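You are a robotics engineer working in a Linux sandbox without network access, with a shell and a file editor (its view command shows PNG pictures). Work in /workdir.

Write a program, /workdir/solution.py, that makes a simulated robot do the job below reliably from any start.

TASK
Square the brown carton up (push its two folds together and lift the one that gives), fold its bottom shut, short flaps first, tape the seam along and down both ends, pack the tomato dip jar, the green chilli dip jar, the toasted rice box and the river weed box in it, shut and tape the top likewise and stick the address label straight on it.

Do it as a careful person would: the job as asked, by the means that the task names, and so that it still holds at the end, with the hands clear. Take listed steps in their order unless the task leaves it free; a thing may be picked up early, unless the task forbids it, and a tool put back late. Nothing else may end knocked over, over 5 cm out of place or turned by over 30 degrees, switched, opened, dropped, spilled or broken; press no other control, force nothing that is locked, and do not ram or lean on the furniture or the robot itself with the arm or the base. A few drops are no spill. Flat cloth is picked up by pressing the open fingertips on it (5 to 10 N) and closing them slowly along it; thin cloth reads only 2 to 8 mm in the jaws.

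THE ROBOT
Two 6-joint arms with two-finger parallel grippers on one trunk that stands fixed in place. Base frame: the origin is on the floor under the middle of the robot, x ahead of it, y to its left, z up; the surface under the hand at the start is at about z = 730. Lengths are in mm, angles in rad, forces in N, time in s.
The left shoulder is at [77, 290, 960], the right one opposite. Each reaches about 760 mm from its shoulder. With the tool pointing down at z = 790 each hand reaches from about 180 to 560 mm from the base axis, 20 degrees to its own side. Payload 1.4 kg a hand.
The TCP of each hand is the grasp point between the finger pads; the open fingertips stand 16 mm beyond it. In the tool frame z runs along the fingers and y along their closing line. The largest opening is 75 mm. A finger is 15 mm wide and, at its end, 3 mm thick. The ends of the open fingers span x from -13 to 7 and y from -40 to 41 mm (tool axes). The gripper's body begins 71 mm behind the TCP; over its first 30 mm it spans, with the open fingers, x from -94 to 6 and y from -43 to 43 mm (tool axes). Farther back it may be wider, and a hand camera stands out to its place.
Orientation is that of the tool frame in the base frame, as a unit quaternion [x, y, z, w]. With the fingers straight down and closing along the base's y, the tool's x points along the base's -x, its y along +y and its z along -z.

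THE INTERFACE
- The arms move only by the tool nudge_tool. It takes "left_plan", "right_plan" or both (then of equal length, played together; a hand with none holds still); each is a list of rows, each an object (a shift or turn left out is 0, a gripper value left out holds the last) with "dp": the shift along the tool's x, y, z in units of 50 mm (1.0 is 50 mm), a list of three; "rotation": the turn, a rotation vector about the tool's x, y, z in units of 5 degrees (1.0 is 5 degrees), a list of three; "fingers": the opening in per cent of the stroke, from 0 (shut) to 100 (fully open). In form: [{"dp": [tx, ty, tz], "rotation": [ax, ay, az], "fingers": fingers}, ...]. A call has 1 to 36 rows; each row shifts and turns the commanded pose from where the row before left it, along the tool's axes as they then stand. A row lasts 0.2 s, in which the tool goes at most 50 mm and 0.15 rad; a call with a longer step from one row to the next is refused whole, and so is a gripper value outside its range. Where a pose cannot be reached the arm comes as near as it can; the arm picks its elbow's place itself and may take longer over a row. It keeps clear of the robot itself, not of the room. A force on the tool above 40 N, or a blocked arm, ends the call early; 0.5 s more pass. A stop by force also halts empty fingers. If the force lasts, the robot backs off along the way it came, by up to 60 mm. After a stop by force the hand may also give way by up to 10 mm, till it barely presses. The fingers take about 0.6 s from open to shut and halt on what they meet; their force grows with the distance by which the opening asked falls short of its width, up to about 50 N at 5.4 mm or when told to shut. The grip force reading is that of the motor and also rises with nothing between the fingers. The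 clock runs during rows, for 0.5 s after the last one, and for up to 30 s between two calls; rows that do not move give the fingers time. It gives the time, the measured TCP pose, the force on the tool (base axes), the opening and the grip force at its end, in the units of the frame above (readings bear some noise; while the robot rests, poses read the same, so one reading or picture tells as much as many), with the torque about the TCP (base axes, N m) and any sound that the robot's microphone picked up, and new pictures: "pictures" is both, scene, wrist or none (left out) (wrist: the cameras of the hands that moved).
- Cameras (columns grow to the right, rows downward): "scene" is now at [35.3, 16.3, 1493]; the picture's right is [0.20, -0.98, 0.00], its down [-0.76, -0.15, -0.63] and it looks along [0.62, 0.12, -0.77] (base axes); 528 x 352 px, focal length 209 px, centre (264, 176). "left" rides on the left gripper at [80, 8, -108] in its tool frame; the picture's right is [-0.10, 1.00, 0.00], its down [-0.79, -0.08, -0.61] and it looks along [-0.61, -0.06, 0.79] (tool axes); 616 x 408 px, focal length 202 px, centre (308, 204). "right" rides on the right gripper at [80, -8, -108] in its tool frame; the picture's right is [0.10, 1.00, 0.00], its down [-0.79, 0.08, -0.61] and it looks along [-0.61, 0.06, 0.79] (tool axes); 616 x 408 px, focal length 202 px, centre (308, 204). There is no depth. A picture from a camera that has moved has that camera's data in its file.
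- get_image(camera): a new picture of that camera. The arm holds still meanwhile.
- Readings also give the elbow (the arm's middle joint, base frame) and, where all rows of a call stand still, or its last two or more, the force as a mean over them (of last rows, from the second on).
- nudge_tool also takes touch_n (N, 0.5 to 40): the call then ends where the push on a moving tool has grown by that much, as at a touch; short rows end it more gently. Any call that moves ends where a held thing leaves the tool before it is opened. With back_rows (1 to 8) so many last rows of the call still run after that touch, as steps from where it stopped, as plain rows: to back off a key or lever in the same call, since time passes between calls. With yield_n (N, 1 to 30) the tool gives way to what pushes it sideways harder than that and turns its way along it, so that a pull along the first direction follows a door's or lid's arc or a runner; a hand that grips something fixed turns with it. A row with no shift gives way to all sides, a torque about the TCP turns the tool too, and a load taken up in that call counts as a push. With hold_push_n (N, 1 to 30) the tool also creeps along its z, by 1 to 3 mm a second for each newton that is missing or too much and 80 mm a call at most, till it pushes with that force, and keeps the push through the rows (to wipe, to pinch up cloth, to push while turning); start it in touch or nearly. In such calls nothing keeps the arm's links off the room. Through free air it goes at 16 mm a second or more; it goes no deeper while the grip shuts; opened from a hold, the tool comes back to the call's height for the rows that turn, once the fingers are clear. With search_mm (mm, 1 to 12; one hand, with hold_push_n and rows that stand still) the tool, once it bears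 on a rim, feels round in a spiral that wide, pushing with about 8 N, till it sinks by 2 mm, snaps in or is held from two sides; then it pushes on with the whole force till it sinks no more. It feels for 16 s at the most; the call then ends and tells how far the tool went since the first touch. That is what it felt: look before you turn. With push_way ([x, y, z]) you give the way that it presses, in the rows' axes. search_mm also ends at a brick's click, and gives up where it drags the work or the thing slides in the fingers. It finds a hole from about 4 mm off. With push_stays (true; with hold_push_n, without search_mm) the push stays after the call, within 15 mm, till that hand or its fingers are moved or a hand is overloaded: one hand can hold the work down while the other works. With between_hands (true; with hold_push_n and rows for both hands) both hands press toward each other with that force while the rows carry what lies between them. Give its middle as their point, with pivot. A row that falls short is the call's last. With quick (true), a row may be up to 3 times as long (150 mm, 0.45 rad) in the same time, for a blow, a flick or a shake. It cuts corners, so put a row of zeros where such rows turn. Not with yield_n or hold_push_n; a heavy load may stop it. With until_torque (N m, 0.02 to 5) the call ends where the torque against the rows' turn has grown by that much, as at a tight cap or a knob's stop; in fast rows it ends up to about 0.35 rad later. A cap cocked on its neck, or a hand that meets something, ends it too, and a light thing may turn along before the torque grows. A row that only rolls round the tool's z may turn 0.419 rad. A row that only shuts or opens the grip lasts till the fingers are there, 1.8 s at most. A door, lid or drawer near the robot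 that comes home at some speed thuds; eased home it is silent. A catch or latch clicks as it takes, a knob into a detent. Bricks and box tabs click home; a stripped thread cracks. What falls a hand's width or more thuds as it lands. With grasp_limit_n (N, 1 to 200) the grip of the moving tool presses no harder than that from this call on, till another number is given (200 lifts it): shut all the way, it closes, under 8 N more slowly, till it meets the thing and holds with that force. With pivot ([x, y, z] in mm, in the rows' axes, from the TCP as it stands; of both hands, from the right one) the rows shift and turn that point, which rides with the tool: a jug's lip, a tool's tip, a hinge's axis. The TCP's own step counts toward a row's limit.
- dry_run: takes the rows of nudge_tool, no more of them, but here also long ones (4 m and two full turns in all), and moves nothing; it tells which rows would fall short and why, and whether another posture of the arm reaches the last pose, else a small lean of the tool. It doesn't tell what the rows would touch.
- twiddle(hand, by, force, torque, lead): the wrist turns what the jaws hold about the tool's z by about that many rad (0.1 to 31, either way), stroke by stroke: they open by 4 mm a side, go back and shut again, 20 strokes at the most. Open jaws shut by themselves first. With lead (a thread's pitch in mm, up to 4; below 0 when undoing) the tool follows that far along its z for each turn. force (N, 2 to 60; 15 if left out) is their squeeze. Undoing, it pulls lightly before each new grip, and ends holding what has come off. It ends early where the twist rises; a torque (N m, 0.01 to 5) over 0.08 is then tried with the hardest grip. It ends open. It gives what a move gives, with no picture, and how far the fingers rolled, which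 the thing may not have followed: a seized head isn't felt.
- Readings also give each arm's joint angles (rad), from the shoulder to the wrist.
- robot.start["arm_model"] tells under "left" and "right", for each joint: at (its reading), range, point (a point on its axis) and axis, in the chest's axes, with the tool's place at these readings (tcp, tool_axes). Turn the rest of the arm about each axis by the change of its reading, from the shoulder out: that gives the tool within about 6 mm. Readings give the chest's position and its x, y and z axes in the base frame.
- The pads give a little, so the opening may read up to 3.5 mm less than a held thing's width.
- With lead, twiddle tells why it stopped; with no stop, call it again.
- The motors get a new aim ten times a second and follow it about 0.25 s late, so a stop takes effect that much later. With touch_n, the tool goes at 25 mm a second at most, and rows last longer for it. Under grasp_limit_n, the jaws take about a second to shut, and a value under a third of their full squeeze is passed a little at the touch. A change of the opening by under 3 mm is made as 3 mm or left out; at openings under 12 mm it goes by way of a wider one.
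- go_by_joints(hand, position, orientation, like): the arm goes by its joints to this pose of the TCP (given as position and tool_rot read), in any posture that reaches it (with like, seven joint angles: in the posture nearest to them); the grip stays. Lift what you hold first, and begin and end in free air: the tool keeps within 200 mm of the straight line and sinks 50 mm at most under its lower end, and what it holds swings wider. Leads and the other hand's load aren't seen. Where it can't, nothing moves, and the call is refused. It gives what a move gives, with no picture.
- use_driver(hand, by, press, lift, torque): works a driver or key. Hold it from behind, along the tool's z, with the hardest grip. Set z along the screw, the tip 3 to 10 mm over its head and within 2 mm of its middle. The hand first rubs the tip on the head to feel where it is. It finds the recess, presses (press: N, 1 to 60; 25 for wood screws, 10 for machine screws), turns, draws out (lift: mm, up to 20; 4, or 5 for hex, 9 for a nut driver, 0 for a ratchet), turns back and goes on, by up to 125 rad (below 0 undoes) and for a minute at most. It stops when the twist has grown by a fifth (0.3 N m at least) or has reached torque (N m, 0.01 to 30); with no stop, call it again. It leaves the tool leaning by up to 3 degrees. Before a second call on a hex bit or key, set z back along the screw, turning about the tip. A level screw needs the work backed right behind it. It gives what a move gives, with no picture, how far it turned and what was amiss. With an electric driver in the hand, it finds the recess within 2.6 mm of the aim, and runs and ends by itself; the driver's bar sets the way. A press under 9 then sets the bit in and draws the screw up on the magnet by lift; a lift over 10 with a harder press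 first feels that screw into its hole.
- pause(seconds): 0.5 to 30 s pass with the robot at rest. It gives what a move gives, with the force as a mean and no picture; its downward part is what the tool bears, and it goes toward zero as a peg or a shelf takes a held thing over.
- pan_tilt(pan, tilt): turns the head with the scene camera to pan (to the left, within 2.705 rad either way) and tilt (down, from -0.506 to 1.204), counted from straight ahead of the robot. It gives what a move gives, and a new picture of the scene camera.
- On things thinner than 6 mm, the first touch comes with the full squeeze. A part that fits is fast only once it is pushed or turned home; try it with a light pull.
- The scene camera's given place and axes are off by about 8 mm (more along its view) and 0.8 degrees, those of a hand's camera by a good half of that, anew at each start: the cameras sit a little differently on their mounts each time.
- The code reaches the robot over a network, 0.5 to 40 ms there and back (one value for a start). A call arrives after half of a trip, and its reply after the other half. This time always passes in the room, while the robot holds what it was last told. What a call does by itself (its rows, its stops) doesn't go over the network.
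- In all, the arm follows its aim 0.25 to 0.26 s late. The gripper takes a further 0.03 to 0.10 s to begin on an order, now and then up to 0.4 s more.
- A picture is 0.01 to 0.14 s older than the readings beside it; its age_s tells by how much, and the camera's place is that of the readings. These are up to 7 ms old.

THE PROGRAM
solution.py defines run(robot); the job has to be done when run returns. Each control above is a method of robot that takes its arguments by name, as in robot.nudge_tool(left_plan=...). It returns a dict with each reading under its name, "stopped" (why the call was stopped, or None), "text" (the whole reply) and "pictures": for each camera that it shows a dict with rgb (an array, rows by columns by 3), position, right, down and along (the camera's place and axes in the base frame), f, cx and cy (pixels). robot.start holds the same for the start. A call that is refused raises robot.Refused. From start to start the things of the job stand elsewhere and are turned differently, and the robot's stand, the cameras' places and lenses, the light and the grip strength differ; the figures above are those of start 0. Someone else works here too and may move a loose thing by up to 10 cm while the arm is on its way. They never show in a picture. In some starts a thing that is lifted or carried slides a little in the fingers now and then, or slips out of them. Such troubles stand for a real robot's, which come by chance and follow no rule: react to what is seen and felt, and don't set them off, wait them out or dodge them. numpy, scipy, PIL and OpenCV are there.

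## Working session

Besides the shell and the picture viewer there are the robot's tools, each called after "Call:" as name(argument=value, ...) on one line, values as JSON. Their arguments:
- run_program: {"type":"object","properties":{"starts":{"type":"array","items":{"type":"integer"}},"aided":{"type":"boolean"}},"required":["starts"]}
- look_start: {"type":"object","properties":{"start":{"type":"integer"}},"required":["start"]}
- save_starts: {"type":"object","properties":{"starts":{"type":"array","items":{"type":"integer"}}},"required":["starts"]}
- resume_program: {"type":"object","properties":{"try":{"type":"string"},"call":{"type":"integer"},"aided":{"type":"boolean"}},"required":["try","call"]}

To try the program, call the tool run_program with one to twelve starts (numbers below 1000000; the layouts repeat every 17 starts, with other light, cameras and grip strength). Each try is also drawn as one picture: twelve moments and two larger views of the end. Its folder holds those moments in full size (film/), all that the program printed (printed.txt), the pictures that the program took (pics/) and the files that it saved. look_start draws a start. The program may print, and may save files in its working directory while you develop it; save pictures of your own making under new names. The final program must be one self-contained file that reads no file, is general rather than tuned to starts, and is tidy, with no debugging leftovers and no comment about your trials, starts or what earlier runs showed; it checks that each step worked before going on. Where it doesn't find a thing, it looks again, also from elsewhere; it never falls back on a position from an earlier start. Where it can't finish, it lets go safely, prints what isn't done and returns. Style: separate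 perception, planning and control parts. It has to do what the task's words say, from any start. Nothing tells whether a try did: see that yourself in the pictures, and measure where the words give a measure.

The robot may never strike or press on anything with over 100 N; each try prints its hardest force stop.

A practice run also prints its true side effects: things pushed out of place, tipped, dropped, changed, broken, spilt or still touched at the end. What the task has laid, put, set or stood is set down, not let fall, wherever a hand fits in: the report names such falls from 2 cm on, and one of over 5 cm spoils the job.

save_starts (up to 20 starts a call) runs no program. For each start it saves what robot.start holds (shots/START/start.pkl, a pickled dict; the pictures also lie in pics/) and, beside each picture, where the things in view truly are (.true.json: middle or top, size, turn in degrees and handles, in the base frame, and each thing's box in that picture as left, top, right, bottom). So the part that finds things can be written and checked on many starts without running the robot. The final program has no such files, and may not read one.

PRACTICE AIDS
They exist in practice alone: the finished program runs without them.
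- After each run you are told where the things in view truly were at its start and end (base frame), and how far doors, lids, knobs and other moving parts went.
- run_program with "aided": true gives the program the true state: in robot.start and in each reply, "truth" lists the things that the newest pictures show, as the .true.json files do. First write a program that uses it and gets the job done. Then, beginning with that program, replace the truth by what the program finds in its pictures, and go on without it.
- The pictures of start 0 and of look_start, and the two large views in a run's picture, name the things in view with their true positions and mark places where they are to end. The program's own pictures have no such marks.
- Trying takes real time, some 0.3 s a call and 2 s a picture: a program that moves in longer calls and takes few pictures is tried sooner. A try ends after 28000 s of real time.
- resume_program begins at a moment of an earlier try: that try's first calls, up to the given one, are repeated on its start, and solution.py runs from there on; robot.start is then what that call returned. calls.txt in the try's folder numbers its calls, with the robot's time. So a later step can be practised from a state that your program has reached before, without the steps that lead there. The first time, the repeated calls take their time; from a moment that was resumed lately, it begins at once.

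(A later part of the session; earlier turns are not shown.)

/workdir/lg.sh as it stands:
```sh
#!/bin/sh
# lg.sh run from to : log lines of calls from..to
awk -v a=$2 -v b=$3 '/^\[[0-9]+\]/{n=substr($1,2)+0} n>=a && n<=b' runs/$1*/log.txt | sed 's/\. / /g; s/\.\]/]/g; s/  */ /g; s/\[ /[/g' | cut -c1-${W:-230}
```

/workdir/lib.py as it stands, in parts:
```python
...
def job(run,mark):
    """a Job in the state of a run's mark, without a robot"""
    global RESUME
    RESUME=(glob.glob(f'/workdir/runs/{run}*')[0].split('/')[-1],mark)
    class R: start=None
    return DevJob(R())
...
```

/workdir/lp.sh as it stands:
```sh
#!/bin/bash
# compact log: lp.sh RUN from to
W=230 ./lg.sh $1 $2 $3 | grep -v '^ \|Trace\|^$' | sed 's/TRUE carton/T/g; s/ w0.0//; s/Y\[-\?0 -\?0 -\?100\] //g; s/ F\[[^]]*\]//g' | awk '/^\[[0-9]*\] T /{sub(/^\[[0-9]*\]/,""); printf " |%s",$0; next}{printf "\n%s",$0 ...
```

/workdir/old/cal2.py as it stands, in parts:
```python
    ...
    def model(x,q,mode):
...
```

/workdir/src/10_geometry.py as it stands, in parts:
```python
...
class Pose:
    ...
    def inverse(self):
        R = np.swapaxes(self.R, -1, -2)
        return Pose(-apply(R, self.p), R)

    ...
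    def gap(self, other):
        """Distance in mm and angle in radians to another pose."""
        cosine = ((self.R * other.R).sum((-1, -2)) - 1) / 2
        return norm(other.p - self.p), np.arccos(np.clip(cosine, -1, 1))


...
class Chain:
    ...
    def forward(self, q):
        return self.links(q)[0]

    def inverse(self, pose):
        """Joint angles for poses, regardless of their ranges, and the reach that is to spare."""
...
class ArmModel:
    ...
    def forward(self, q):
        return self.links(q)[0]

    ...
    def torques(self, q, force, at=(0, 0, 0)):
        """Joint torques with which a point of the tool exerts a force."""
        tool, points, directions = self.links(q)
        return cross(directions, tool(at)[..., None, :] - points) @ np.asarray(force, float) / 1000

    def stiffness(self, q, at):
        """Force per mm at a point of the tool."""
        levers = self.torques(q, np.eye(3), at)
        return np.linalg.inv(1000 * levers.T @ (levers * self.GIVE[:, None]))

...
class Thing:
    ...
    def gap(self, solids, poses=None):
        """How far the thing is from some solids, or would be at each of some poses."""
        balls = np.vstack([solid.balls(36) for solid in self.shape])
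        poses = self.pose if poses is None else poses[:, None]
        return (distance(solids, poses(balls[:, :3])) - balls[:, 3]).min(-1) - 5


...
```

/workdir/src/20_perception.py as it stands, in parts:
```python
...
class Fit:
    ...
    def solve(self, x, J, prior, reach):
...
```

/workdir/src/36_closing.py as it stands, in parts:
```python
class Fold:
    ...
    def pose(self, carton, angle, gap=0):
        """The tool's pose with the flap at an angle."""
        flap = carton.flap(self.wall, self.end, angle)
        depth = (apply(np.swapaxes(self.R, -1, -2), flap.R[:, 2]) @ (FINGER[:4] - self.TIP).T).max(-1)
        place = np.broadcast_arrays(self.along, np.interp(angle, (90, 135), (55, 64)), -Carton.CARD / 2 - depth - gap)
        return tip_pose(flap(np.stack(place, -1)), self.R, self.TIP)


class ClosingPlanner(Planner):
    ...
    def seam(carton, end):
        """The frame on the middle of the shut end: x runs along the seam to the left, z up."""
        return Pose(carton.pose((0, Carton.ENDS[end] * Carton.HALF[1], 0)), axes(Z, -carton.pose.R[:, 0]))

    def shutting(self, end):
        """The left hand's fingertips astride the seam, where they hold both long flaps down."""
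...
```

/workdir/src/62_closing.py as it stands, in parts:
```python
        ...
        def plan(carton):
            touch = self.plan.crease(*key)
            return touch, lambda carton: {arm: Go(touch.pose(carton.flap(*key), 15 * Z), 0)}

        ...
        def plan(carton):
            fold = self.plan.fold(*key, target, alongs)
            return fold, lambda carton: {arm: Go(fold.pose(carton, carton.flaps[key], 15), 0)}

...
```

```bash
cd /workdir && ./lp.sh 092 268 364 | cut -c1-260
```

```text
[268] R [429 -130 949] lag[1 0 -1] | T [505 -170 854] yaw -52 sh 92 Rb=87 Bb=-8 Lb=50
[270] R [435 -137 939] lag[0 0 -3] | T [505 -170 854] yaw -52 sh 92 Rb=87 Bb=-8 Lb=50
[272] L [520 -60 963] lag[-2 -2 -4] p[-1 1 -4] w2.6 R [441 -144 926] lag[-1 1 0] p[1 -1 -1] | T [506 -170 854] yaw -52 sh 92 Rb=87 Bb=-8 Lb=63
[274] L [520 -60 964] lag[-2 -2 -4] p[-1 1 -4] w2.6 R [444 -148 915] lag[-0 1 -0] p[1 -1 -3] | T [506 -170 854] yaw -52 sh 92 Rb=87 Bb=-8 Lb=77
[276] L [521 -59 963] lag[-2 -2 -4] p[-0 0 -4] w2.6 R [444 -149 898] lag[1 -0 4] p[0 -0 -4] | T [506 -170 854] yaw -52 sh 92 Rb=87 Bb=-8 Lb=94
[278] L [520 -60 963] lag[-2 -2 -4] p[1 -1 -4] w2.6 R [443 -147 888] lag[3 -3 2] p[-1 1 -5] | T [506 -170 854] yaw -52 sh 92 Rb=87 Bb=-8 Lb=105
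[280] L [481 -92 947] lag[-1 0 -9] p[-0 -0 -4] w2.6 | T [507 -168 854] yaw -51 sh 92 Rb=87 Bb=47 Lb=105
[282] L [480 -92 946] lag[-0 0 -7] p[-0 -0 -4] w2.6 R [440 -147 945] lag[2 0 2] | T [507 -168 854] yaw -51 sh 92 Rb=87 Bb=47 Lb=88
[284] R [133 -566 984] lag[-1 1 1] | T [507 -168 854] yaw -51 sh 92 Rb=87 Bb=47 Lb=88
[286] L [469 -101 921] lag[1 2 -7] p[-0 -0 -4] w2.6 | T [506 -167 854] yaw -52 sh 91 Rb=88 Bb=76 Lb=89
[288] L [485 -88 948] lag[-1 -0 -3] w2.6 | T [503 -164 854] yaw -52 sh 89 Rb=87 Bb=41 Lb=85
[290] L [484 -88 943] lag[0 -0 2] w23.6 | T [502 -164 854] yaw -51 sh 89 Rb=87 Bb=37 Lb=84
[292] L [448 -48 946] lag[0 2 3] w23.6
[292] plan crease 0.1s Touch([30 75 -1.8] z[42 -38 -82] x[-70 -71 -3])
[293] L [233 431 984] lag[2 1 1] w23.6
[294] R [537 -175 977] lag[1 -0 -1]
[296] find ['right'] carton [499 -167 854] yaw -51 Y[-2 0 -100] sh 89 Rb=91 Rt=-4 Bb=36 Lb=82 | moved [-3 5 -0] | T [502 -163 854] yaw -51 sh 89 Rb=87 Bb=37 Lb=84
[297] R [545 -173 978] lag[1 -1 -1]
[298] R [547 -174 978] lag[-1 -0 -0]
[299] R [541 -178 957] lag[5 3 6] p[-0 -0 -3] | T [504 -159 855] yaw -51 Y[-2 -1 -100] sh 88 Rb=88 Bb=48 Bt=3 Lb=85
[301] R [520 -193 905] lag[-0 -1 -2] p[-0 -0 -8] | T [501 -159 854] yaw -51 sh 88 Rb=90 Bb=90 Lb=90
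[303] R [520 -193 905] lag[-0 -1 -4] p[-0 -0 -8] | T [501 -158 854] yaw -51 sh 88 Rb=90 Bb=90 Lb=90
[305] R [535 -185 984] lag[1 3 -2]
[307] find ['right'] carton [498 -162 853] yaw -51 Y[-2 0 -100] sh 87 Ft=3 Rb=95 Bb=48 Lb=84 | moved [-1 6 -1] | T [501 -159 854] yaw -51 sh 87 Rb=89 Bb=49 Lb=85
[307] plan crease 0.1s Touch([-30 75 -1.8] z[26 67 -70] x[-97 19 -18])
[308] R [456 -238 988] lag[-3 3 3]
[311] find ['right'] carton [497 -160 854] yaw -51 Y[-2 -0 -100] sh 87 Ft=3 Rb=94 Rt=3 Bb=49 Lb=81 | moved [-1 1 1] | T [501 -159 854] yaw -51 sh 87 Rb=89 Bb=49 Lb=85
[312] R [452 -234 990] lag[-0 1 3]
[313] R [451 -234 993] lag[0 1 -0]
[314] R [452 -234 979] lag[-1 0 -1] p[-0 -0 -8] | T [501 -159 854] yaw -51 sh 87 Rb=89 Bb=48 Lb=85
[316] R [508 -191 920] lag[1 4 8] p[-0 -0 -8] | T [503 -160 854] yaw -52 sh 90 Fb=77 Ft=3 Rb=89 Bb=46 Lb=89
[318] R [511 -187 906] lag[1 3 -6] p[-0 -0 -8] | T [504 -159 854] yaw -52 sh 90 Fb=90 Rb=90 Bb=46 Lb=90
[320] R [496 -195 979] lag[1 -1 3]
[322] find ['right'] carton [502 -157 855] yaw -52 Y[-2 0 -100] sh 90 Fb=47 Rb=94 Bb=47 Lb=78 | moved [5 3 0] | T [506 -155 854] yaw -52 sh 90 Fb=47 Rb=87 Bb=46 Lb=87
[322] == folded
[322] plan shutting 0.0s Touch([55 0 0] z[44 -56 -71] x[-44 56 -71])
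[323] R [134 -566 987] lag[-2 1 -2]
[325] L [467 -115 984] lag[4 -3 0] w74.6
[328] find ['left'] carton [501 -155 853] yaw -52 Y[-1 -1 -100] sh 90 Fb=47 Ft=3 Rb=95 Rt=-3 Bb=47 Lb=78 | moved [-1 2 -2] | T [506 -155 854] yaw -52 sh 90 Fb=47 Rb=87 Bb=46 Lb=87
[329] L [469 -116 976] lag[1 1 6] w74.6
[330] L [469 -116 983] lag[1 1 -0] w74.6
[331] L [470 -114 983] lag[-0 -1 -1] w74.6
[332] L [470 -115 970] lag[-0 0 -1] p[0 -0 -0] w74.6 | T [506 -155 854] yaw -52 sh 90 Fb=47 Rb=87 Bb=46 Lb=87
[334] L [469 -115 957] lag[1 -0 -1] p[0 -0 -0] w74.6 | T [506 -155 854] yaw -52 sh 90 Fb=47 Rb=87 Bb=46 Lb=87
[336] L [471 -116 948] lag[-1 1 -5] p[0 -0 -1] w74.6 | T [506 -155 854] yaw -52 sh 90 Fb=47 Rb=87 Bb=46 Lb=87
[338] L [472 -117 942] lag[-2 2 -8] p[1 -1 -1] w74.8 | T [507 -156 854] yaw -52 sh 90 Fb=49 Rb=87 Bb=48 Lb=87
[340] L [474 -118 937] lag[-4 3 -9] p[1 -1 -2] w66.8 | T [507 -156 854] yaw -52 sh 90 Fb=55 Rb=87 Bb=54 Lb=87
[342] L [475 -120 936] lag[-5 5 -13] p[1 -1 -3] w56.0 | T [506 -156 854] yaw -52 sh 90 Fb=61 Rb=88 Bb=60 Lb=88
[344] L [474 -119 932] lag[-4 4 -10] p[1 -1 -4] w53.0 | T [506 -156 854] yaw -52 sh 90 Fb=65 Rb=88 Bb=64 Lb=88
[346] L [473 -119 929] lag[-3 4 -11] p[0 -1 -5] w47.2 | T [506 -156 854] yaw -52 sh 90 Fb=70 Rb=88 Bb=69 Lb=88
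[348] L [473 -118 923] lag[-3 3 -9] p[1 -1 -6] w42.2 | T [506 -156 854] yaw -52 sh 90 Fb=76 Rb=89 Bb=76 Lb=89
[350] L [473 -118 918] lag[-3 3 -9] p[1 -1 -7] w34.2 | T [506 -156 854] yaw -52 sh 90 Fb=82 Rb=89 Bb=82 Lb=89
[352] L [475 -118 914] lag[-5 3 -9] p[1 -1 -8] w29.2 | T [506 -156 854] yaw -52 sh 90 Fb=88 Rb=90 Bb=87 Lb=90
[354] L [474 -119 911] lag[-4 4 -9] p[1 -1 -9] w25.2 | T [506 -156 854] yaw -52 sh 90 Fb=90 Rb=90 Bb=90 Lb=90
[356] L [475 -120 912] lag[-5 5 -10] p[1 -1 -10] w25.2 | T [506 -156 854] yaw -52 sh 90 Fb=90 Rb=90 Bb=90 Lb=90
[358] L [475 -120 912] lag[-5 5 -9] p[0 -1 -10] w25.2 | T [506 -156 854] yaw -52 sh 90 Fb=90 Rb=90 Bb=90 Lb=90
[360] L [474 -120 912] lag[-4 5 -10] p[-0 -0 -11] w25.2 | T [506 -156 854] yaw -52 sh 90 Fb=90 Rb=90 Bb=90 Lb=90
[362] L [475 -120 914] lag[-5 5 -11] p[-0 -0 -12] w25.2 | T [506 -156 854] yaw -52 sh 90 Fb=90 Rb=90 Bb=90 Lb=90
[364] STOP stopped in row 1 (left hand): the arm was blocked (hand on something outside); the commanded pose is now the measured one
[364] L [483 -129 924] lag[0 0 0] w25.4
<run_path>.Trouble: a move ended early: stopped in row 1 (left hand): the arm was blocked (hand on something outside); the commanded pose is now the measured one
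[364] !! Trouble('a move ended early: stopped in row 1 (left hand): the arm was blocked (hand on something outside); the commanded pose is now the measured one') shut_flaps:2448 move:1979 move:1783 spy:2607 play:2521 play:1846
```

View /workdir/runs/092_start5/film.png

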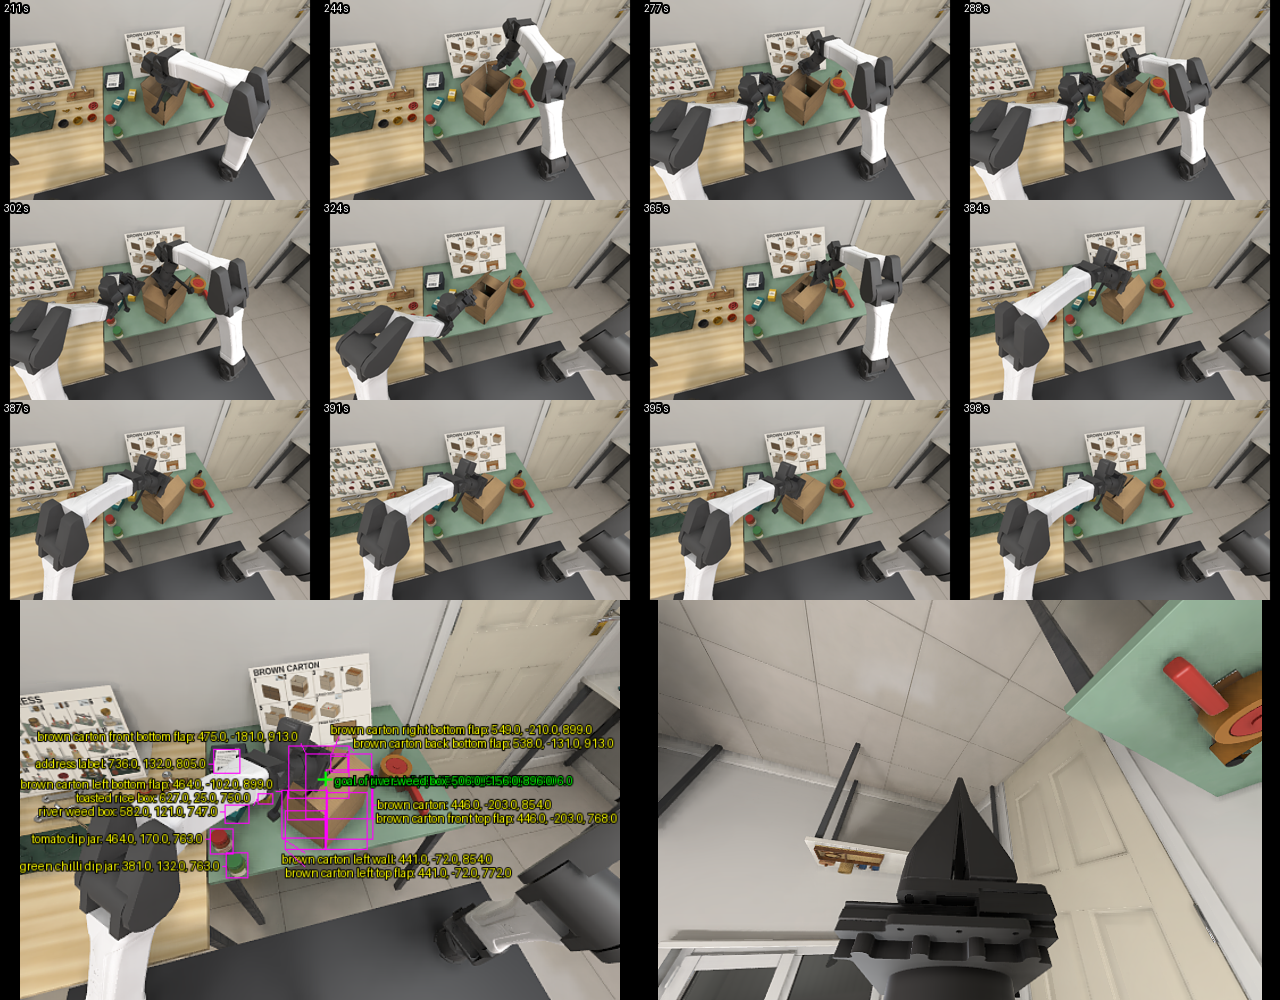

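```bash
cd /workdir && tail -12 runs/092_start5/calls.txt | cut -c1-330; grep -n "^\[36[0-4]\]\|^\[35[68]\]" runs/092_start5/log.txt | grep -v TRUE | cut -c1-200; grep -n "FINGERTIP =\|^FINGER =" -A3 src/10_geometry.py
```

```text
353 392.9 s get_image
354 394.2 s nudge_tool
355 394.2 s get_image
356 394.9 s nudge_tool
357 394.9 s get_image
358 395.7 s nudge_tool
359 395.7 s get_image
360 396.4 s nudge_tool
361 396.5 s get_image
362 397.2 s nudge_tool
363 397.2 s get_image
364 398.5 s nudge_tool
156:[356]      L [ 475. -120.  912.] lag[ -5.   5. -10.] p[  1.  -1. -10.] F[ 0. -0. 10.] w25.2
158:[358]      L [ 475. -120.  912.] lag[-5.  5. -9.] p[  0.  -1. -10.] F[-2.  2.  9.] w25.2
160:[360]      L [ 474. -120.  912.] lag[ -4.   5. -10.] p[ -0.  -0. -11.] F[-0. -0. 11.] w25.2
162:[362]      L [ 475. -120.  914.] lag[ -5.   5. -11.] p[ -0.  -0. -12.] F[ 1. -1. 12.] w25.2
164:[364]    STOP stopped in row 1 (left hand): the arm was blocked (hand on something outside); the commanded pose is now the measured one
165:[364]      L [ 483. -129.  924.] lag[0. 0. 0.] w25.4
166:[364] Traceback (most recent call last):
192:[364] !! Trouble('a move ended early: stopped in row 1 (left hand): the arm was blocked (hand on something outside); the commanded pose is now the measured one') shut_flaps:2448 move:1979 move:178
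171:FINGERTIP = vec(0, 0, 16)
172-
173-
174-def finger_outline():
--
181:FINGER = finger_outline()
182-
183-
184-def foremost(R, way):
```

```bash
cd /workdir && ls old runs/054* runs/057* runs/044* && grep -n "^def \|^class " old/xlib.py && sed -n '/^def gun_at/,/^def plan_press/p' old/xlib.py && sed -n '/^class Gun/,/^class Carton/p' src/10_geometry.py
```

```text
old:
36_vA.py
62_vA.py
cal1.pkl
cal1.py
cal2.py
cal3.py
cal4.py
cal5.pkl
cal5.py
cal6.py
calib0.pkl
calib11.pkl
calib13.pkl
calib5.pkl
calib5_old.pkl
calib7.pkl
dev.py
kin.py
plib.py
src_070
src_071
src_v1
stiff.py
t_survey.py
x1.py
xlib.py

runs/044_start5:
calls.txt
film
film.png
pics
printed.txt
snaps.pkl
solution.py
views.pkl

runs/054_start5:
calls.txt
film
film.png
pics
printed.txt
snaps.pkl
solution.py
views.pkl

runs/057_start5:
calls.txt
film
film.png
pics
printed.txt
snaps.pkl
solution.py
views.pkl
1:def plan_pinch(b,c,path,axis,lead,at=vec(0,0,0)):
27:def pinch(b,c,path,axis,lead,at=vec(0,0,0),F=6,peek=()):
40:def shift_by_flap(b,c,goal,end,walls=('front','back','left','right')):
59:def hold_flap(b,c,arm,wall,end,towards,turn=0):
73:def flap_torque(wall,a):
79:def touching(F,Rm,u,rho):
87:def pushed_to(c,wall,end,pose):
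92:def plan_push(b,c,arm,wall,end,target,along,other=True):
111:def crease(b,c,arm,wall,end,target,holder,along=0,pin=6,log=True):
130:def relax(b,c,arm,at,a,back,holder=None):
135:def turn_flap(b,c,arm,wall,end,g,angles):
138:def let_go(b,c,arm,wall,end,g,angles):
142:def plan_shut(b,c,end,x,arm):
154:def gun_at(S,u,h,tilt):
159:def standing(x,y,hd,end):
164:def gun_pose(b):
167:def take_gun(b,G,g,c):
173:def lay_gun(b,G,g):
178:def shut_both(b,c,end,x=-55):
191:def seam(c,end):
195:def gun_balls(g):
198:def tape_truth(b):
203:def roll(b,S,g,path,tag='',speed=45):
214:def plan_press(b,c,S,g,gun_poses):
def gun_at(S,u,h,tilt):
    """S: seam frame (origin top middle, x = way of taping, z up). roller centre at (u,0,h); tilt of the handle toward +x"""
    R=ry(tilt)@np.array([[0,-1,0],[0,0,1],[-1,0,0.]])
    return S*Pose(np.stack(np.broadcast_arrays(u,0.,h),-1)-apply(R,Gun.ROLLER),R)

def standing(x,y,hd,end):
    """carton pose standing with the given end up on the open flaps"""
    up=Carton.ENDS[end]
    return Pose((x,y,TABLE+123.5),rz(hd)@np.array([[1,0,0],[0,0,-up],[0,up,0.]]))

def gun_pose(b):
    t=b.T['red tape gun']; return b.gauge*Pose(t['centre']-29*Z,rz(t['yaw']))

def take_gun(b,G,g,c):
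    R=b.right; P=G*g
    b.go(R,P.backed(70),55,carton=c); b.settle(R); b.move(right=P.backed(15),speed=80); b.settle(R,tries=1); b.move(right=P,speed=50); b.grip(R,0); b.state('gun',arms=[R])
    g=G.inverse()*R.pose; R.load=(Gun.WEIGHT,g.inverse()(Gun.BALANCE))
    return g

def lay_gun(b,G,g):
    R=b.right
    b.move(right=(G*g).moved(12*Z),speed=80); b.settle(R,tries=2); b.move(right=G*g,speed=40); R.load=(0.,np.zeros(3)); R.trim=R.trim*0
    b.move(right=G*g,speed=40); b.state('laid',arms=[R]); b.grip(R,55); b.move(right=(G*g).backed(75))

def shut_both(b,c,end,x=-55):
    L=b.left; at=plan_shut(b,c,end,x,L)
    b.go(L,at(20)[0],75,carton=c); b.settle(L)
    P0,t=at(90); top=P0(t)[2]; op=75; L.push=0*Z
    for i in range(22):
        h=L.pose(t)[2]-top
        op=min(op,np.interp(h,(4,14,24,32,38),(24,32,46,60,75)))
        goal=max(h-14,-6)
        b.move(left=Go(P0.moved(goal*Z),op,L.push,t),speed=70)
        lag=L.goal(t)-L.pose(t); push=L.push+.9*L.model.stiffness(L.q,t)@lag; L.push=push*min(1,28/norm(push))
        if h<3: break
    b.state(f'shut {L.push}',arms=[L])

def seam(c,end):
    up=Carton.ENDS[end]*c.pose.R[:,1]; way=c.pose.R[:,0]*np.sign(c.pose.R[:,0]@Y)
    return Pose(c.pose.p+49.75*up,axes(up,way))

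def gun_balls(g):
    return np.vstack([s.placed(g.inverse()).balls(24) for s in Gun.SOLIDS])

def tape_truth(b):
    for k,t in b.seen.items():
        if 'tape' in k: print('    ',k,{a:v for a,v in t.items() if a not in('name','box','size','handles','foot_top_z')})


def roll(b,S,g,path,tag='',speed=45):
    """path rows: u,h,tilt,normal angle (0 = +x, 90 = down, 180 = -x),force"""
    R=b.right; at=g.inverse()(Gun.ROLLER); drag=b.mem.get('drag',0.); way=[]
    for u,h,t,a,f in path:
        n=S.R@vec(cos(a),0,-sin(a)); d=S.R@vec(sin(a),0,cos(a))
        way.append(Go(gun_at(S,u,h,t)*g,push=f*n+drag*d,at=at))
    b.move(right=way,speed=speed,spin=.4,soft=True)
    lag=R.goal(at)-R.pose(at); b.mem['drag']=np.clip(drag+.6*(d@R.model.stiffness(R.q,at)@d)*(lag@d),0,4)
    G=(S.inverse()*R.pose*g.inverse()).R
    print(f'[{b.n}]',tag,(u,h,t),'roller',S.local(R.pose(at)),f'tilt {np.degrees(np.arctan2(-G[0,0],-G[2,0])):.0f} yaw {heading(G[:,2])-90:.0f} roll {np.degrees(G[2,2]):.0f}',f'drag {b.mem["drag"]:.1f}')

def plan_press(b,c,S,g,gun_poses):
class Gun(Thing):
    """The tape gun. Its frame is under its middle as it lies, x toward its head."""
    ROLLER, ROLLER_RADIUS = vec(141, -50, 29), 12.0
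    WEIGHT, BALANCE = 4.3, vec(30, -5, 25)
    ROLL, HANDLE = vec(38, 10, 29), vec(-86.5, -17, 29)

    def __init__(self):
        shape = [Solid(Pose(self.ROLL), (105, 105, 56), True), Solid(Pose(self.HANDLE), (134, 22, 36)),
                 Solid(Pose(self.ROLLER), (24, 24, 56), True), Solid(Pose((118, -26, 29), rz(-55)), (50, 20, 56)),
                 Solid(Pose((0, -3, 3)), (70, 50, 6))]
        marks = [Solid(Pose(self.ROLL + (0, 0, 25)), (73, 73, 1), True), Solid(Pose(self.HANDLE), (127.5, 17.5, 29.5))]
        super().__init__("tape gun", shape, ["red"], marks, turns=range(0, 360, 8))


class Carton(Thing):
```

```bash
cd /workdir && cat runs/054_start5/printed.txt | cut -c1-200 | head -60; sed -n '/^RESUME=/,$p' runs/054_start5/solution.py | head -50; echo ------; sed -n '/^RESUME=/,$p' runs/044_start5/solution.py | head -40; sed -n '/^def plan_press/,$p' old/xlib.py
```

```text
[301]  box [ 463. -154.  852.] X [ 33. -95.   0.] Y [   2.    1. -100.] shear 89 Fb=44 Ft=-27 Rb=87 Bb=38 Lb=87
shut [[30, 1, -251], [30, -1, -35], [35, 1, -254], [35, -1, 66], [40, 1, -259], [40, -1, 100], [45, 1, -267], [45, -1, 100], [50, 1, -276], [50, -1, 100], [55, 1, -289], [55, -1, 100], [60, 1, -304], 
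[316] shut [ 0.5 -0.2 -9.6] | L tip[ 445.4 -109.   908.7] lag[-0.   2.1 -6.5] F[-2.  1. 11.] w24.6
[317]  box [ 462. -154.  852.] X [ 33. -95.  -0.] Y [   2.    1. -100.] shear 89 Fb=90 Ft=-27 Rb=90 Bb=90 Lb=90
[322]  (-120, -55, -25) roller [-119.2    0.7  -56. ] tilt -25 yaw 0 roll -0 drag 0.2
[323]  (-120, -30, -25) roller [-119.4    2.2  -33.5] tilt -25 yaw 0 roll 0 drag 0.8
[324]  (-120, -8, -25) roller [-118.5    0.1  -10.7] tilt -25 yaw 0 roll -0 drag 1.2
[325]  (-116, 7, -25) roller [-102.2    5.     7.8] tilt -27 yaw 1 roll 0 drag 0.6
[326]  (-95, 12, -20) roller [-92.8   1.7   8.4] tilt -21 yaw 0 roll 0 drag 0.5
[327]  (-55, 12, -10) roller [-55.2   0.9   8.2] tilt -10 yaw 0 roll 1 drag 0.5
[328]  (-15, 12, 0) roller [-14.    2.9   8.2] tilt -0 yaw 0 roll 1 drag 0.4
   >> heard: rip
   anchor left 0.4
[337]  box [ 462. -154.  852.] X [ 33. -95.   0.] Y [   3.    1. -100.] shear 89 Fb=90 Ft=-27 Rb=90 Bb=90 Lb=90
   >> heard: rip
[338]  (20, 12, 18) roller [20.4  0.6  8.9] tilt 18 yaw 0 roll 0 drag 0.4
   >> heard: rip, rip
[339]  (55, 12, 36) roller [53.4  4.   9.1] tilt 36 yaw -0 roll 0 drag 0.5
   >> heard: rip, rip
[340]  (88, 12, 55) roller [89.4 -1.5  9.3] tilt 54 yaw 0 roll -0 drag 0.4
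[341]  box [ 462. -154.  852.] X [ 33. -95.  -0.] Y [   2.    1. -100.] shear 89 Fb=90 Ft=-27 Rb=90 Bb=90 Lb=90
[342]  (98, 12, 58) roller [96.7  1.3 10. ] tilt 58 yaw 0 roll 0 drag 0.5
[343]  (104, 11, 60) roller [106.9  -0.7   8.6] tilt 59 yaw 0 roll -0 drag 0.2
[344]  (111, 8, 60) roller [108.6   1.4   7.7] tilt 60 yaw -0 roll -0 drag 0.4
[345]  (116, 2, 60) roller [112.4   2.9   2.4] tilt 60 yaw -0 roll 0 drag 0.5
[346]  box [ 462. -154.  852.] X [ 33. -95.  -0.] Y [   2.    1. -100.] shear 89 Fb=90 Ft=-27 Rb=90 Bb=90 Lb=90
[347]  (115, -8, 60) roller [116.   -0.8  -6.7] tilt 59 yaw -0 roll -1 drag 0.6
[348]  (108, -20, 60) roller [111.5   0.5 -19.6] tilt 59 yaw -0 roll -0 drag 0.7
[349]  box [ 464. -159.  852.] X [ 33. -94.   0.] Y [   2.    1. -100.] shear 89 Fb=90 Ft=-27 Rb=90 Bb=90 Lb=90
[350]  (88, -55, 60) roller [ 93.   -0.  -55.6] tilt 59 yaw -0 roll -1 drag 0.6
[351]  box [ 469. -177.  852.] X [ 35. -94.   0.] Y [   2.    1. -100.] shear 89 Fb=90 Ft=-27 Rb=90 Bb=90 Lb=90
[354]  (118, -55, 45) roller [117.9   1.8 -57.5] tilt 45 yaw -0 roll 0 drag 0.2
[355]  (118, -55, 35) roller [118.3  -1.7 -55.2] tilt 35 yaw -0 roll -1 drag 0.2
[356]  (118, -55, 27) roller [120.5  -2.9 -53.7] tilt 27 yaw -0 roll -1 drag 0.5
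   >> heard: snap
   anchor right 0.7
[360]  box [ 471. -180.  852.] X [ 36. -93.  -0.] Y [   2.    1. -100.] shear 89 Fb=90 Ft=-27 Rb=90 Bb=90 Lb=90
calls 362
RESUME=('044_start5',298)
def main(b):
    L,R=b.left,b.right
    b.anchor(L); b.anchor(R)
    c=b.box(); g=b.mem['g']; R.held=gun_balls(g)
    shut_both(b,c,'bottom')
    c=b.box(); S=seam(c,'bottom'); b.mem['drag']=0
    b.go(R,gun_at(S,-145,-55,-25)*g,carton=c,skip=('gun',)); b.settle(R)
    roll(b,S,g,[(-120,-55,-25,0,0),(-120,-55,-25,0,2.5)])
    roll(b,S,g,[(-120,-30,-25,0,2.5)])
    roll(b,S,g,[(-120,-8,-25,0,2.5)])
    roll(b,S,g,[(-120,-3,-25,5,1.2),(-116,7,-25,45,1.2)])
    roll(b,S,g,[(-105,12,-22,90,1.5),(-95,12,-20,90,3)])
    roll(b,S,g,[(-55,12,-10,90,4)])
    roll(b,S,g,[(-15,12,0,90,4)])
    b.look('left')
    b.bear(L,0*Z); b.move(left=L.goal.moved(30*Z).backed(60),speed=100); b.park(L,carton=c,skip=('gun',))
    c=b.box(); S=seam(c,'bottom')
    roll(b,S,g,[(20,12,18,90,4)])
    roll(b,S,g,[(55,12,36,90,4)])
    roll(b,S,g,[(88,12,55,90,4)])
    c=b.box(); S=seam(c,'bottom')
    roll(b,S,g,[(98,12,58,90,1.5)])
    roll(b,S,g,[(104,11,60,95,.5)])
    roll(b,S,g,[(111,8,60,120,.3)])
    roll(b,S,g,[(116,2,60,150,.3)])
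    c=b.box()
    roll(b,S,g,[(115,-8,60,180,0)])
    roll(b,S,g,[(108,-20,60,180,0)])
    c=b.box()
    roll(b,S,g,[(98,-35,60,180,0),(88,-55,60,180,0)])
    c=b.box(); b.spy(L,S((105,0,-20)),S.R@vec(150,-150,120),carton=c,skip=('gun',)); S=seam(c,'bottom')
    roll(b,S,g,[(118,-55,45,180,0)])
    roll(b,S,g,[(118,-55,35,180,0)])
    roll(b,S,g,[(118,-55,27,180,0)])
    b.move(right=[Go(gun_at(S,128,-55,30)*g,push=0*Z),gun_at(S,160,-55,35)*g],speed=60)
    b.go(R,gun_at(S,-220,60,-10)*g,carton=c,skip=('gun',))
    c=b.box(); b.spy(L,S((105,0,-20)),S.R@vec(150,0,120),carton=c)
------
RESUME=('041_start5',256)
def main(b):
    L,R=b.left,b.right
    c=b.box(); b.park(R,carton=c)
    g=hold_flap(b,c,L,'front','bottom',Y); G=c.flap('front','bottom')*g
    goal=standing(470,-150,-70,'bottom')
    b.move(left=[c.pose.towards(goal,t).moved(22*Z)*G for t in (0,.33,.66,1)]+[(goal*G).moved(1*Z)],speed=100); b.settle(L,within=3,tries=1)
    b.grip(L,30); b.move(left=(goal*G).backed(55)); c=b.box('moved')
    b.park(L,carton=c); b.box()
    G0=gun_pose(b); g=take_gun(b,G0,Pose((-48,-16,27),down(0,30)),c)
    G1=G0.turned(rz(48-heading(G0.R[:,0])),G0(Gun.BALANCE))
    b.move(right=[(G0*g).moved(30*Z),(G0.towards(G1,.5)*g).moved(30*Z),(G1*g).moved(30*Z)],speed=100)
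    lay_gun(b,G1,g); b.park(R,carton=c); b.box(); G=gun_pose(b); G=G if G.gap(G1)[1]<.5 else G1; print(G.p,heading(G.R[:,0]),G1.p, b.T['red tape gun'])
    g=take_gun(b,G,Pose((-70,-16,27),down(180,-12)),c)
    b.move(right=(G*g).moved(60*Z),speed=60); b.state(); b.look('right'); b.box(); print(b.T['red tape gun'])
    b.mem['g']=g; b.mem['G']=G
def plan_press(b,c,S,g,gun_poses):
    L,R=b.left,b.right
    u,v,p,s,r=grid((-20,15,50),(-55,-30,0),(30,40,50,60),range(-60,61,15),range(-120,121,20))
    at=S(np.stack([u,v,0*u],-1)); Rm=down(heading(at-L.model.chain.base),p)@rx(s)@rz(r)
    low=np.argmin((Rm@FINGER[:4].T)[:,2],-1); tip=FINGER[low]; P=tip_pose(at,Rm,tip)
    balls=[body_balls(R.model,b.ik(R,G*g),22,gun_balls(g)) for G in gun_poses]
    sp=b.space(L,0,carton=c,touch=True,skip=('gun',),free_balls=14); sp.other=(np.vstack([x[0] for x in balls]),np.concatenate([x[1] for x in balls]))
    m=sp.rate(Pose.stack([P,P.moved(30*Z)],1),enough=15)
    cost=np.abs(v)/200+.6*(1+Rm[:,2,2]); i=int(np.argmax(np.where(m>0,m-cost,-9))); print('press',u[i],v[i],p[i],s[i],r[i],m[i].round(2),(m>0).sum(),Rm[i][:,2]*100)
    return P[i],tip[i]
```

```bash
cd /workdir && sed -n '140,334p' src/35_plans.py; cat src/45_eyes.py
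```

```text
        return [block((-188, 188), (-131, 131), (0, 200)).placed(slide(start, goal, np.array(part), haste))
                for part in np.linspace(0.1, 1, 10)]

    def fold_demands(self, frames, pitches, skip):
        return [Demand(self.space(arm, 8 + 8 * side, touch=[World.TOP], skip=skip, other=None, free_balls=FINGER_BALLS),
                       [self.fold_tool(frames, side, pitch, *place).to for place in self.FOLD_WAYS[side]], 10, 0.15)
                for arm, side, pitch in zip((self.left, self.right), (-1, 1), pitches)]

    @staticmethod
    def flap_room(frame):
        """How much farther from the robot the carton lies than a hand needs to get at its near flaps."""
        return frame.p[..., 0] - 402 - 1.5 * (heading(frame.R[..., 0]) + 90)

    def fold_pitches(self, frame):
        """How far each hand pitches forward to square the carton where it lies, or None if it cannot."""
        pitch_left, pitch_right = grid((0, 8, 16), (0, 8, 16))
        demands = self.fold_demands(frame, (pitch_left, pitch_right), ["carton"])
        if self.flap_room(frame) > 0 and self.world.table.inset(frame(vec((-200, -30, 0), (200, -30, 0)))).min() > 0:
            for row, score in ranked(demands, (pitch_left + pitch_right) / 100):
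                if score > 0.25:
                    return pitch_left[row], pitch_right[row]
        return None

    def squaring_place(self):
        """The flat frame at which to square the carton, and the haste of the way there."""
        carton, goods = self.world["carton"], self.world.goods()
        start = self.flat_frame(carton.pose)
        x, y, yaw, haste, pitch = grid(range(380, 541, 15), range(-280, -59, 15), range(-111, -68, 7), (1, 3), (0, 8))
        goals = on_table(x, y, yaw)
        outline = start.local(carton.pose(carton.outline()))
        fixed = self.world.solids("table", "carton", *[good.name for good in goods])
        rooms = self.squaring_room()
        room, gaps = np.full(len(x), 50.0), [good.gap(rooms, goals.inverse() * good.pose) for good in goods]
        for part in np.linspace(0.125, 1, 8):
            frames = slide(start, goals, part, haste)
            room = np.minimum(room, distance(fixed, frames[:, None](outline)).min(1) - min(15, 100 * part - 15))
            gaps = [np.minimum(gap, good.gap(rooms[:1], frames.inverse() * good.pose)) for gap, good in zip(gaps, goods)]
        inset = self.world.table.inset(goals[:, None](vec((-200, -50, 0), (200, -50, 0)))).min(1)
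        length, angle = start.gap(goals)
        cost = length / 600 + angle / 4 + pitch / 60 + np.abs(yaw + 90) / 200 + haste / 100
        cost += np.maximum(0, -room) / 10 + np.maximum(0, 20 - inset) / 25
        cost += sum(0.3 * (gap < 0) + np.clip(8 - gap, 0, 8) / 80 for gap in gaps)
        demands = self.fold_demands(goals, (pitch, 0 * pitch), ["carton", *[good.name for good in goods]])
        for demand in demands:
            demand.room = 18
        row = choose("square the carton", demands, np.where(self.flap_room(goals) > 6, cost, np.inf))
        return goals[row], haste[row]

    def carton_drag(self, start, goal):
        """A fingertip of each hand on the flat carton, to drag it from one flat frame to another."""
        frames = [slide(start, goal, np.array(part)) for part in (0, 0.5, 1)]
        carton, best = self.world["carton"], []
        points = np.column_stack(grid(range(-140, 141, 35), (-80, -40, 0, 40, 80), (8,)))
        places = np.array([frame(points) for frame in frames])
        points, places = (array[..., self.world.table.inset(places).min(0) > 20, :] for array in (points, places))
        first, second = (index.astype(int) for index in grid(range(len(points)), range(len(points))))
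        reach = [norm((places - arm.model.chain.base)[..., :2]).max(0) for arm in (self.left, self.right)]
        cost = np.abs(norm(points[first] - points[second]) - 190) + 0.5 * norm(points[first] + points[second])
        cost += 0.5 * np.maximum(0, reach[0][first] - 480) + 0.5 * np.maximum(0, reach[1][second] - 480)
        cost += np.maximum(0, 140 - (places[:, first, 1] - places[:, second, 1]).min(0))
        for i in np.argsort(cost)[:6]:
            room = {"touch": [World.TOP], "skip": [carton.name], "free_balls": FINGER_BALLS}
            for right, merit in self.press(self.right, points[second[i]], frames, self.space(self.right, 0, other=None, **room)):
                balls = self.right.balls([right.pose(frame) for frame in frames[:1] + frames], 0)
                for left, score in self.press(self.left, points[first[i]], frames, self.space(self.left, 0, other=balls, **room)):
                    best.append((min(merit, score) - cost[i] / 300, {self.left: left, self.right: right}))
        return best_of(best, "drag the carton")[0]

    # ---------------------------------------------------------------- holding the carton by a flap

    @staticmethod
    def flap_grips(along, slant, flip, depth=53.0):
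        """Tool poses in a flap's frame, with the fingers astride it and pointing at its hinge but for a slant."""
        return Pose(np.stack(np.broadcast_arrays(along, depth, 0.0), -1), rz(slant) @ axes(-Y, X) @ rz(flip))

    @staticmethod
    def upending(carton, goal, part):
        """The carton on its way from lying to standing, with its lowest edge just clear of the table."""
        pose = carton.pose.towards(goal, part)
        ends = [carton.HALF[1] if carton.flaps["front", end] > 45 else 123.5 for end in Carton.ENDS]
        lowest = pose(np.column_stack(grid((-108, 108), (-ends[0], ends[1]), (-78, 78))))[:, 2].min()
        return pose.moved((TABLE + min(25, 100 * part) - lowest) * Z)

    def stopovers(self, place):
        """The work place, and then other free places for the standing carton, the nearest first."""
        x, y, yaw = grid(range(-80, 41, 40), range(-60, 61, 40), (0, 25, 50))
        places = Pose(place.p + np.column_stack([x, y, 0 * x]), rz(yaw) @ place.R)
        foot = places[:, None](np.column_stack(grid((-108, -54, 0, 54, 108), (-78, 0, 78), (20,))))
        room = np.minimum(distance(self.world.solids("table", "carton"), foot) - 10, self.world.table.inset(foot) - 5).min(1)
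        order = np.argsort(np.hypot(x, y) + 2 * yaw)
        return [place] + [places[i] for i in order if room[i] > 0]

    def upend(self, end, place):
        """How a hand takes the lying carton by its upper long flap to stand it with that end up.

        Returns the wall, the hold in the flap's frame, the flap's bend at the start, and the goal."""
        carton, options = self.world["carton"], []
        wall = max(("front", "back"), key=lambda name: carton.flap(name, end, 0).p[2])
        along, slant, flip, bend = grid(range(-45, 46, 15), range(-70, 71, 10), (0, 180), (-12, -20, -28, -35))
        bend, grips = np.minimum(bend, carton.flaps[wall, end]), self.flap_grips(along, slant, flip)
        entry = Pose((carton.flap(wall, end) * grips).p, (carton.flap(wall, end, bend) * grips).R)
        for arm in (self.left, self.right):
            demand = Demand(self.space(arm, 70, other=None), [entry.backed(back) for back in (55, 25, 0)], 8, 0.15)
            found = ranked([demand], -bend / 150 + np.abs(along) / 300 + np.abs(slant) / 500, 120)
            rows, merit = np.array([row for row, _ in found], int), np.array([score for _, score in found])
            for k, stop in enumerate(self.stopovers(place)[:24] * bool(found)):
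                goal = carton.standing(stop, end)
                way = [carton.at(self.upending(carton, goal, part)).flap(wall, end, bend[rows] * max(0, 1 - 3 * part))
                       * grips[rows] for part in (0, 0.17, 0.33, 0.67, 1)]
                final = carton.at(goal).flap(wall, end, 0) * grips[rows]
                demand = Demand(self.space(arm, 26, skip=[carton.name], other=None), way + [final, final.backed(60)], 12, 0.15)
                options += [(score - 0.3 * (k > 0) - k / 200, Hold(arm, grips[rows[i]], 70, 55), bend[rows[i]], goal)
                            for i, score in ranked([demand], -merit)]
        return (wall, *best_of(options, "stand the carton up"))

    def shift(self, end, goal):
        """The wall and the hold by which to carry the standing carton by an upper flap to a goal."""
        carton, options = self.world["carton"], []
        along, slant, flip = grid((-30, 0, 30), range(-70, 71, 10), (0, 180))
        grips = self.flap_grips(along, slant, flip)
        for wall in Carton.HINGE:
            way = [carton.at(carton.pose.towards(goal, part)).flap(wall, end) * grips for part in (0, 0.5, 1)]
            for arm in (self.left, self.right) * bool(abs(carton.flaps[wall, end]) < 25):
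                demands = [Demand(self.space(arm, 40, other=None), [way[0].backed(55), way[0]], 8),
                           Demand(self.space(arm, 40, skip=[carton.name], other=None),
                                  [pose.moved(20 * Z) for pose in way] + [way[-1].backed(55)])]
                options += [(score - 0.1 * (wall in ("left", "right")), wall, Hold(arm, grips[row], 40, 55))
                            for row, score in ranked(demands, np.abs(along) / 200 + np.abs(slant) / 500)]
        return best_of(options, "carry the carton")

    # ---------------------------------------------------------------- the goods

    @staticmethod
    def good_grips(good):
        """Tool poses in a good's frame, and what each costs."""
        height = 2 * good.shape[0].half[2]
        if isinstance(good, Jar):
            yaw, pitch, along, lean = grid(range(0, 360, 15), (-30, -20, -10, 0, 15, 30, 45, 55, 62), (0,), (0,))
        else:
            yaw, pitch, along, lean = grid((90, 270), (-30, -20, -10, 0, 15, 30, 40, 48, 55), (-24, -12, 0, 12, 24),
                                           (-24, -12, 0, 12, 24))
        place = np.stack([0 * yaw, along, height - 4 + 0 * yaw], -1)
        return Pose(place, ry(lean) @ down(yaw, pitch)), np.abs(pitch) / 150 + np.abs(along) / 120 + np.abs(lean) / 30

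    def picks(self, good, arm, count):
        """The best few holds of a hand on a good, each with its score."""
        grips, cost = self.good_grips(good)
        poses, found = good.pose * grips, []
        for opening, penalty in ((75, 0), (2 * good.shape[0].half[0] + 14, 0.1)):
            space = self.space(arm, opening, touch=[World.TOP], skip=[good.name], other=None)
            demand = Demand(space, [poses.backed(70), poses.backed(35), poses, poses.moved(30 * Z)], 10, 0.2)
            lowest = poses.p[:, 2] + 16 * poses.R[:, 2, 2] - opening / 2 * np.abs(poses.R[:, 2, 1]) - TABLE
            found += [(Hold(arm, grips[row], opening, 70), score)
                      for row, score in ranked([demand], np.where(lowest > 3, cost + penalty, np.inf), count)]
        return sorted(found, key=lambda pair: -pair[1])[:count]

    def free_spots(self, good, rooms, better_not):
        """Poses on the table for a good, clear of all else and of some rooms, and what each costs."""
        table = self.world.table
        x, y, turn = grid(np.arange(34 - table.half[0], 120, 15), np.arange(table.half[1] - 34, -table.half[1], -15),
                          range(-90, 91, 30))
        spots = Pose(table.pose(np.column_stack([x, y, 0 * x])), rz(turn) @ good.pose.R)
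        gap = np.minimum(good.gap(self.world.solids("table", good.name), spots) - 8, good.gap(rooms, spots) - 4)
        keep = (gap > 0) & (table.inset(spots[:, None](good.shape[0].vertices())).min(1) > 8)
        spots, gap = spots[keep], gap[keep]
        cost = norm(spots.p - good.pose.p) / 800 + np.maximum(0, 15 - gap) / 60 + np.abs(turn[keep]) / 900
        return spots, cost + 0.8 * (good.gap(better_not, spots) < 4)

    def move_away(self, good, rooms, better_not=()):
        """A hold on a good and a pose for it outside some rooms, or None if no hand can take it there."""
        spots, costs = self.free_spots(good, rooms, better_not)
        best = []
        for arm in (self.left, self.right):
            for hold, merit in self.picks(good, arm, 5):
                poses = spots * hold.settled(0.5)
                space = self.space(arm, min(hold.opening, 64), touch=[World.TOP], skip=[good.name], other=None)
                demand = Demand(space, [poses.moved(30 * Z), poses, poses.backed(60)], 12, 0.3)
                best += [(score + merit, hold, spots[row]) for row, score in ranked([demand], costs)]
        return max(best, key=lambda option: option[0])[1:] if best else None

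    def pull(self, packet):
        """A hand, its fingertip on a box that is too far away to be gripped, and the pose to drag the box to."""
        dx, dy = grid(range(-120, 121, 20), range(-120, 121, 20))
        shifts, solids, options = np.column_stack([dx, dy, 0 * dx]), self.world.solids("table", packet.name), []
        gap = np.min([packet.gap(solids, packet.pose.moved(part * shifts)) - 12 * part for part in (0.25, 0.5, 0.75, 1)], 0)
        shifts = shifts[(gap > min(0, packet.gap(solids)) - 3) & (np.hypot(dx, dy) > 30)
                        & (self.world.table.inset(packet.pose.p + shifts) > 50)]
        for arm in (self.left, self.right):
            reach = norm((packet.pose.p + shifts - arm.model.chain.base)[:, :2])
            for i in np.argsort(reach)[:4]:
                point = packet.pose.local(packet.pose.p - 6 * unit(shifts[i])) + 2 * packet.shape[0].half[2] * Z
                goal, space = packet.pose.moved(shifts[i]), self.space(arm, 0, touch=[packet], other=None)
                options += [(score - reach[i] / 100, arm, touch, goal)
                            for touch, score in self.press(arm, point, [packet.pose, goal], space)]
        return best_of(options, f"reach the {packet.name}")


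class Eyes:
    """Takes pictures and keeps the world up to date with them."""
    HEAD = ((-0.25, 0.95), (0.3, 0.85), (-0.8, 1.0))

    def __init__(self, rig, world):
        self.rig, self.world = rig, world

    def screened(self, views, name):
        for view in views:
            view.screens = self.world.solids("table", "surroundings", "label feeder", name)
        return views

    def allowed(self, name):
        """A test for places at which a thing of that name may be."""
        others = self.world.solids("table", "surroundings", "carton", name)
        return lambda point: self.world.table.in_use(point) and (
            name == "address label" or distance(others, vec(*point[:2], TABLE + 20)) > 0)

    def search(self, view, thing):
        fit = search(self.screened([view], thing.name)[0], thing, self.allowed(thing.name))
        return fit and fit.thing

    def fit(self, views, thing, spread=leeway(10, 6), reach=20):
        """The thing near where it is thought to be, or None."""
        fit = Fit(self.screened(views, thing.name), thing, spread, reach)
        return fit if fit.quality > 0.6 and fit.count > 10 else None

    def find(self, thing, *arms, spread=leeway(10, 6)):
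        """A thing as some hands' cameras and the scene camera show it now, or None."""
        views = [self.rig.look(arm.name) for arm in arms]
        fit = self.fit(views, thing, spread) if views and not isinstance(thing, Carton) else None
        if fit is None or fit.count < 25:
            views.append(self.rig.look("scene"))
            fit = self.fit(views, thing, spread)
        for view in views[::-1] * (fit is None):
            guess = self.search(view, thing)
            fit = guess and self.fit(views, guess, spread)
            if fit:
                break
        return fit and self.world.put(fit.thing)

    def find_table(self):
        """Find the table and what can be seen on it. Returns the picture."""
        for pan, tilt in self.HEAD:
            self.rig.call("pan_tilt", pan=pan, tilt=tilt)
            view = self.rig.look("scene")
            try:
                self.world.set_table(Table(view))
            except Trouble:
                continue
            for kind in (Carton(), Gun(), Label(), *GOODS):
                self.discover(view, kind)
            return view
        raise Trouble("the table was not found")

    def discover(self, view, kind):
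        thing = self.search(view, kind)
        if isinstance(thing, Carton):
            thing = right_way_round(view, thing)
        if isinstance(thing, Label):
            thing = thing.at(thing.pose * Pose(R=rz(180 * (thing.pose.R[:, 1] @ self.world.table.pose.R[:, 0] < 0))))
            self.world.put(thing.feeder())
        return thing and self.world.put(thing)

    def calibrate(self, first, views):
        """Calibrate with the things that stayed put from a first scene picture to now. False if the carton did not."""
        last, things = self.rig.look("scene"), []
        for name in ("carton", "tape gun", "address label", *[good.name for good in GOODS]):
            fits = [name in self.world.things and self.fit([view], self.world[name]) for view in (first, last)]
            if all(fits) and np.all(np.less(fits[0].thing.pose.gap(fits[1].thing.pose), (4, 0.1))):
                things.append(self.world[name])
            elif name == "carton":
                return False
        views, before = [first, *views], first.pose
        first.screens = []
        if len(self.rig.calibration.fit(views, things[:1], 18)) < 0.6 * len(views):
            return False
        for thing in things[1:]:
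            thing.pose = Pose(first.at_height(first.project(thing.pose.p, before)[0], thing.pose.p[2]), thing.pose.R)
        for doubt in (5, 2):
            self.rig.calibration.fit(views, things, doubt)
        if "address label" in self.world.things:
            self.world.put(self.world["address label"].feeder())
        for arm in self.rig.arms.values():
            arm.q_goal = arm.model.true_joints(arm.q_command)
        return True
```

```bash
cd /workdir && cat > t.py <<'E'
from lib import *
j=job('092','folded'); L=j.left
t=j.plan.shutting('bottom'); S=j.plan.seam(j.carton,'bottom'); P=t.pose(S)
q=L.model.inverse(P)[0]; print(q)
for F in (9,12,13):
    lead=L.model.torques(q,-F*Z,t.tip)*L.model.GIVE
    print(F,lead.round(2)*100,L.model.forward(q+lead).gap(P),np.linalg.solve(L.model.stiffness(q,t.tip),-F*Z), L.model.inverse(L.model.forward(q+lead))[1])
print(L.model.chain.low,L.model.chain.high)
E
python t.py; grep -rn "blocked" runs/*/log.txt runs/*/printed.txt 2>/dev/null | grep -v "!!\|Trouble" | cut -c1-150 | tail -12
```

```text
[ 0.8  0.7  1.3  0.4  1.5 -0.1]
9 [ 0.  7.  5. 14.  1.  0.] (np.float64(88.15801846413359), np.float64(0.2659060211418039)) [-33.6  34.4 -81.5] 0.9383060601226099
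12 [ 0. 10.  7. 19.  1.  0.] (np.float64(116.16559553260268), np.float64(0.3545403071300298)) [ -44.8   45.8 -108.6] 0.9612817061535514
13 [ 0. 11.  7. 21.  1.  0.] (np.float64(125.3317735203837), np.float64(0.38408487886294695)) [ -48.5   49.6 -117.7] 0.9454848789096245
[-2.6 -1.5  0.  -1.5  0.  -2.1] [3.  2.1 2.5 1.5 3.1 2.1]
runs/089_start5/log.txt:66:[259]    STOP stopped in row 6 (left hand): the arm was blocked; the commanded pose is now the measured one
runs/090_start5/log.txt:58:[253]    STOP stopped in row 9 (left hand): the arm was blocked; the commanded pose is now the measured one
runs/091_start5/log.txt:147:[342]    STOP stopped in row 1 (left hand): the arm was blocked (hand on something outside); the commanded pose is now the
runs/092_start5/log.txt:164:[364]    STOP stopped in row 1 (left hand): the arm was blocked (hand on something outside); the commanded pose is now the
runs/016_start5/printed.txt:14:   STOP stopped in row 3 (left hand): the arm was blocked (hand on something outside); the commanded pose is now the me
runs/035_start5/printed.txt:41:   STOP stopped in row 1 (left hand): the arm was blocked; the commanded pose is now the measured one
runs/036_start5/printed.txt:2:   STOP stopped in row 1 (left hand): the arm was blocked; the commanded pose is now the measured one
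runs/039_start5/printed.txt:24:   STOP stopped in row 1 (right hand): the arm was blocked (hand on something outside); the commanded pose is now the m
runs/046_start5/printed.txt:2:   STOP stopped in row 3 (left hand): the arm was blocked (hand on something outside); the commanded pose is now the mea
runs/047_start5/printed.txt:2:   STOP stopped in row 2 (left hand): the arm was blocked (hand on something outside); the commanded pose is now the mea
runs/048_start5/printed.txt:2:   STOP stopped in row 1 (left hand): the arm was blocked (hand on something outside); the commanded pose is now the mea
runs/056_start5/printed.txt:3:   STOP stopped in row 10 (right hand): the arm was blocked; the commanded pose is now the measured one
```

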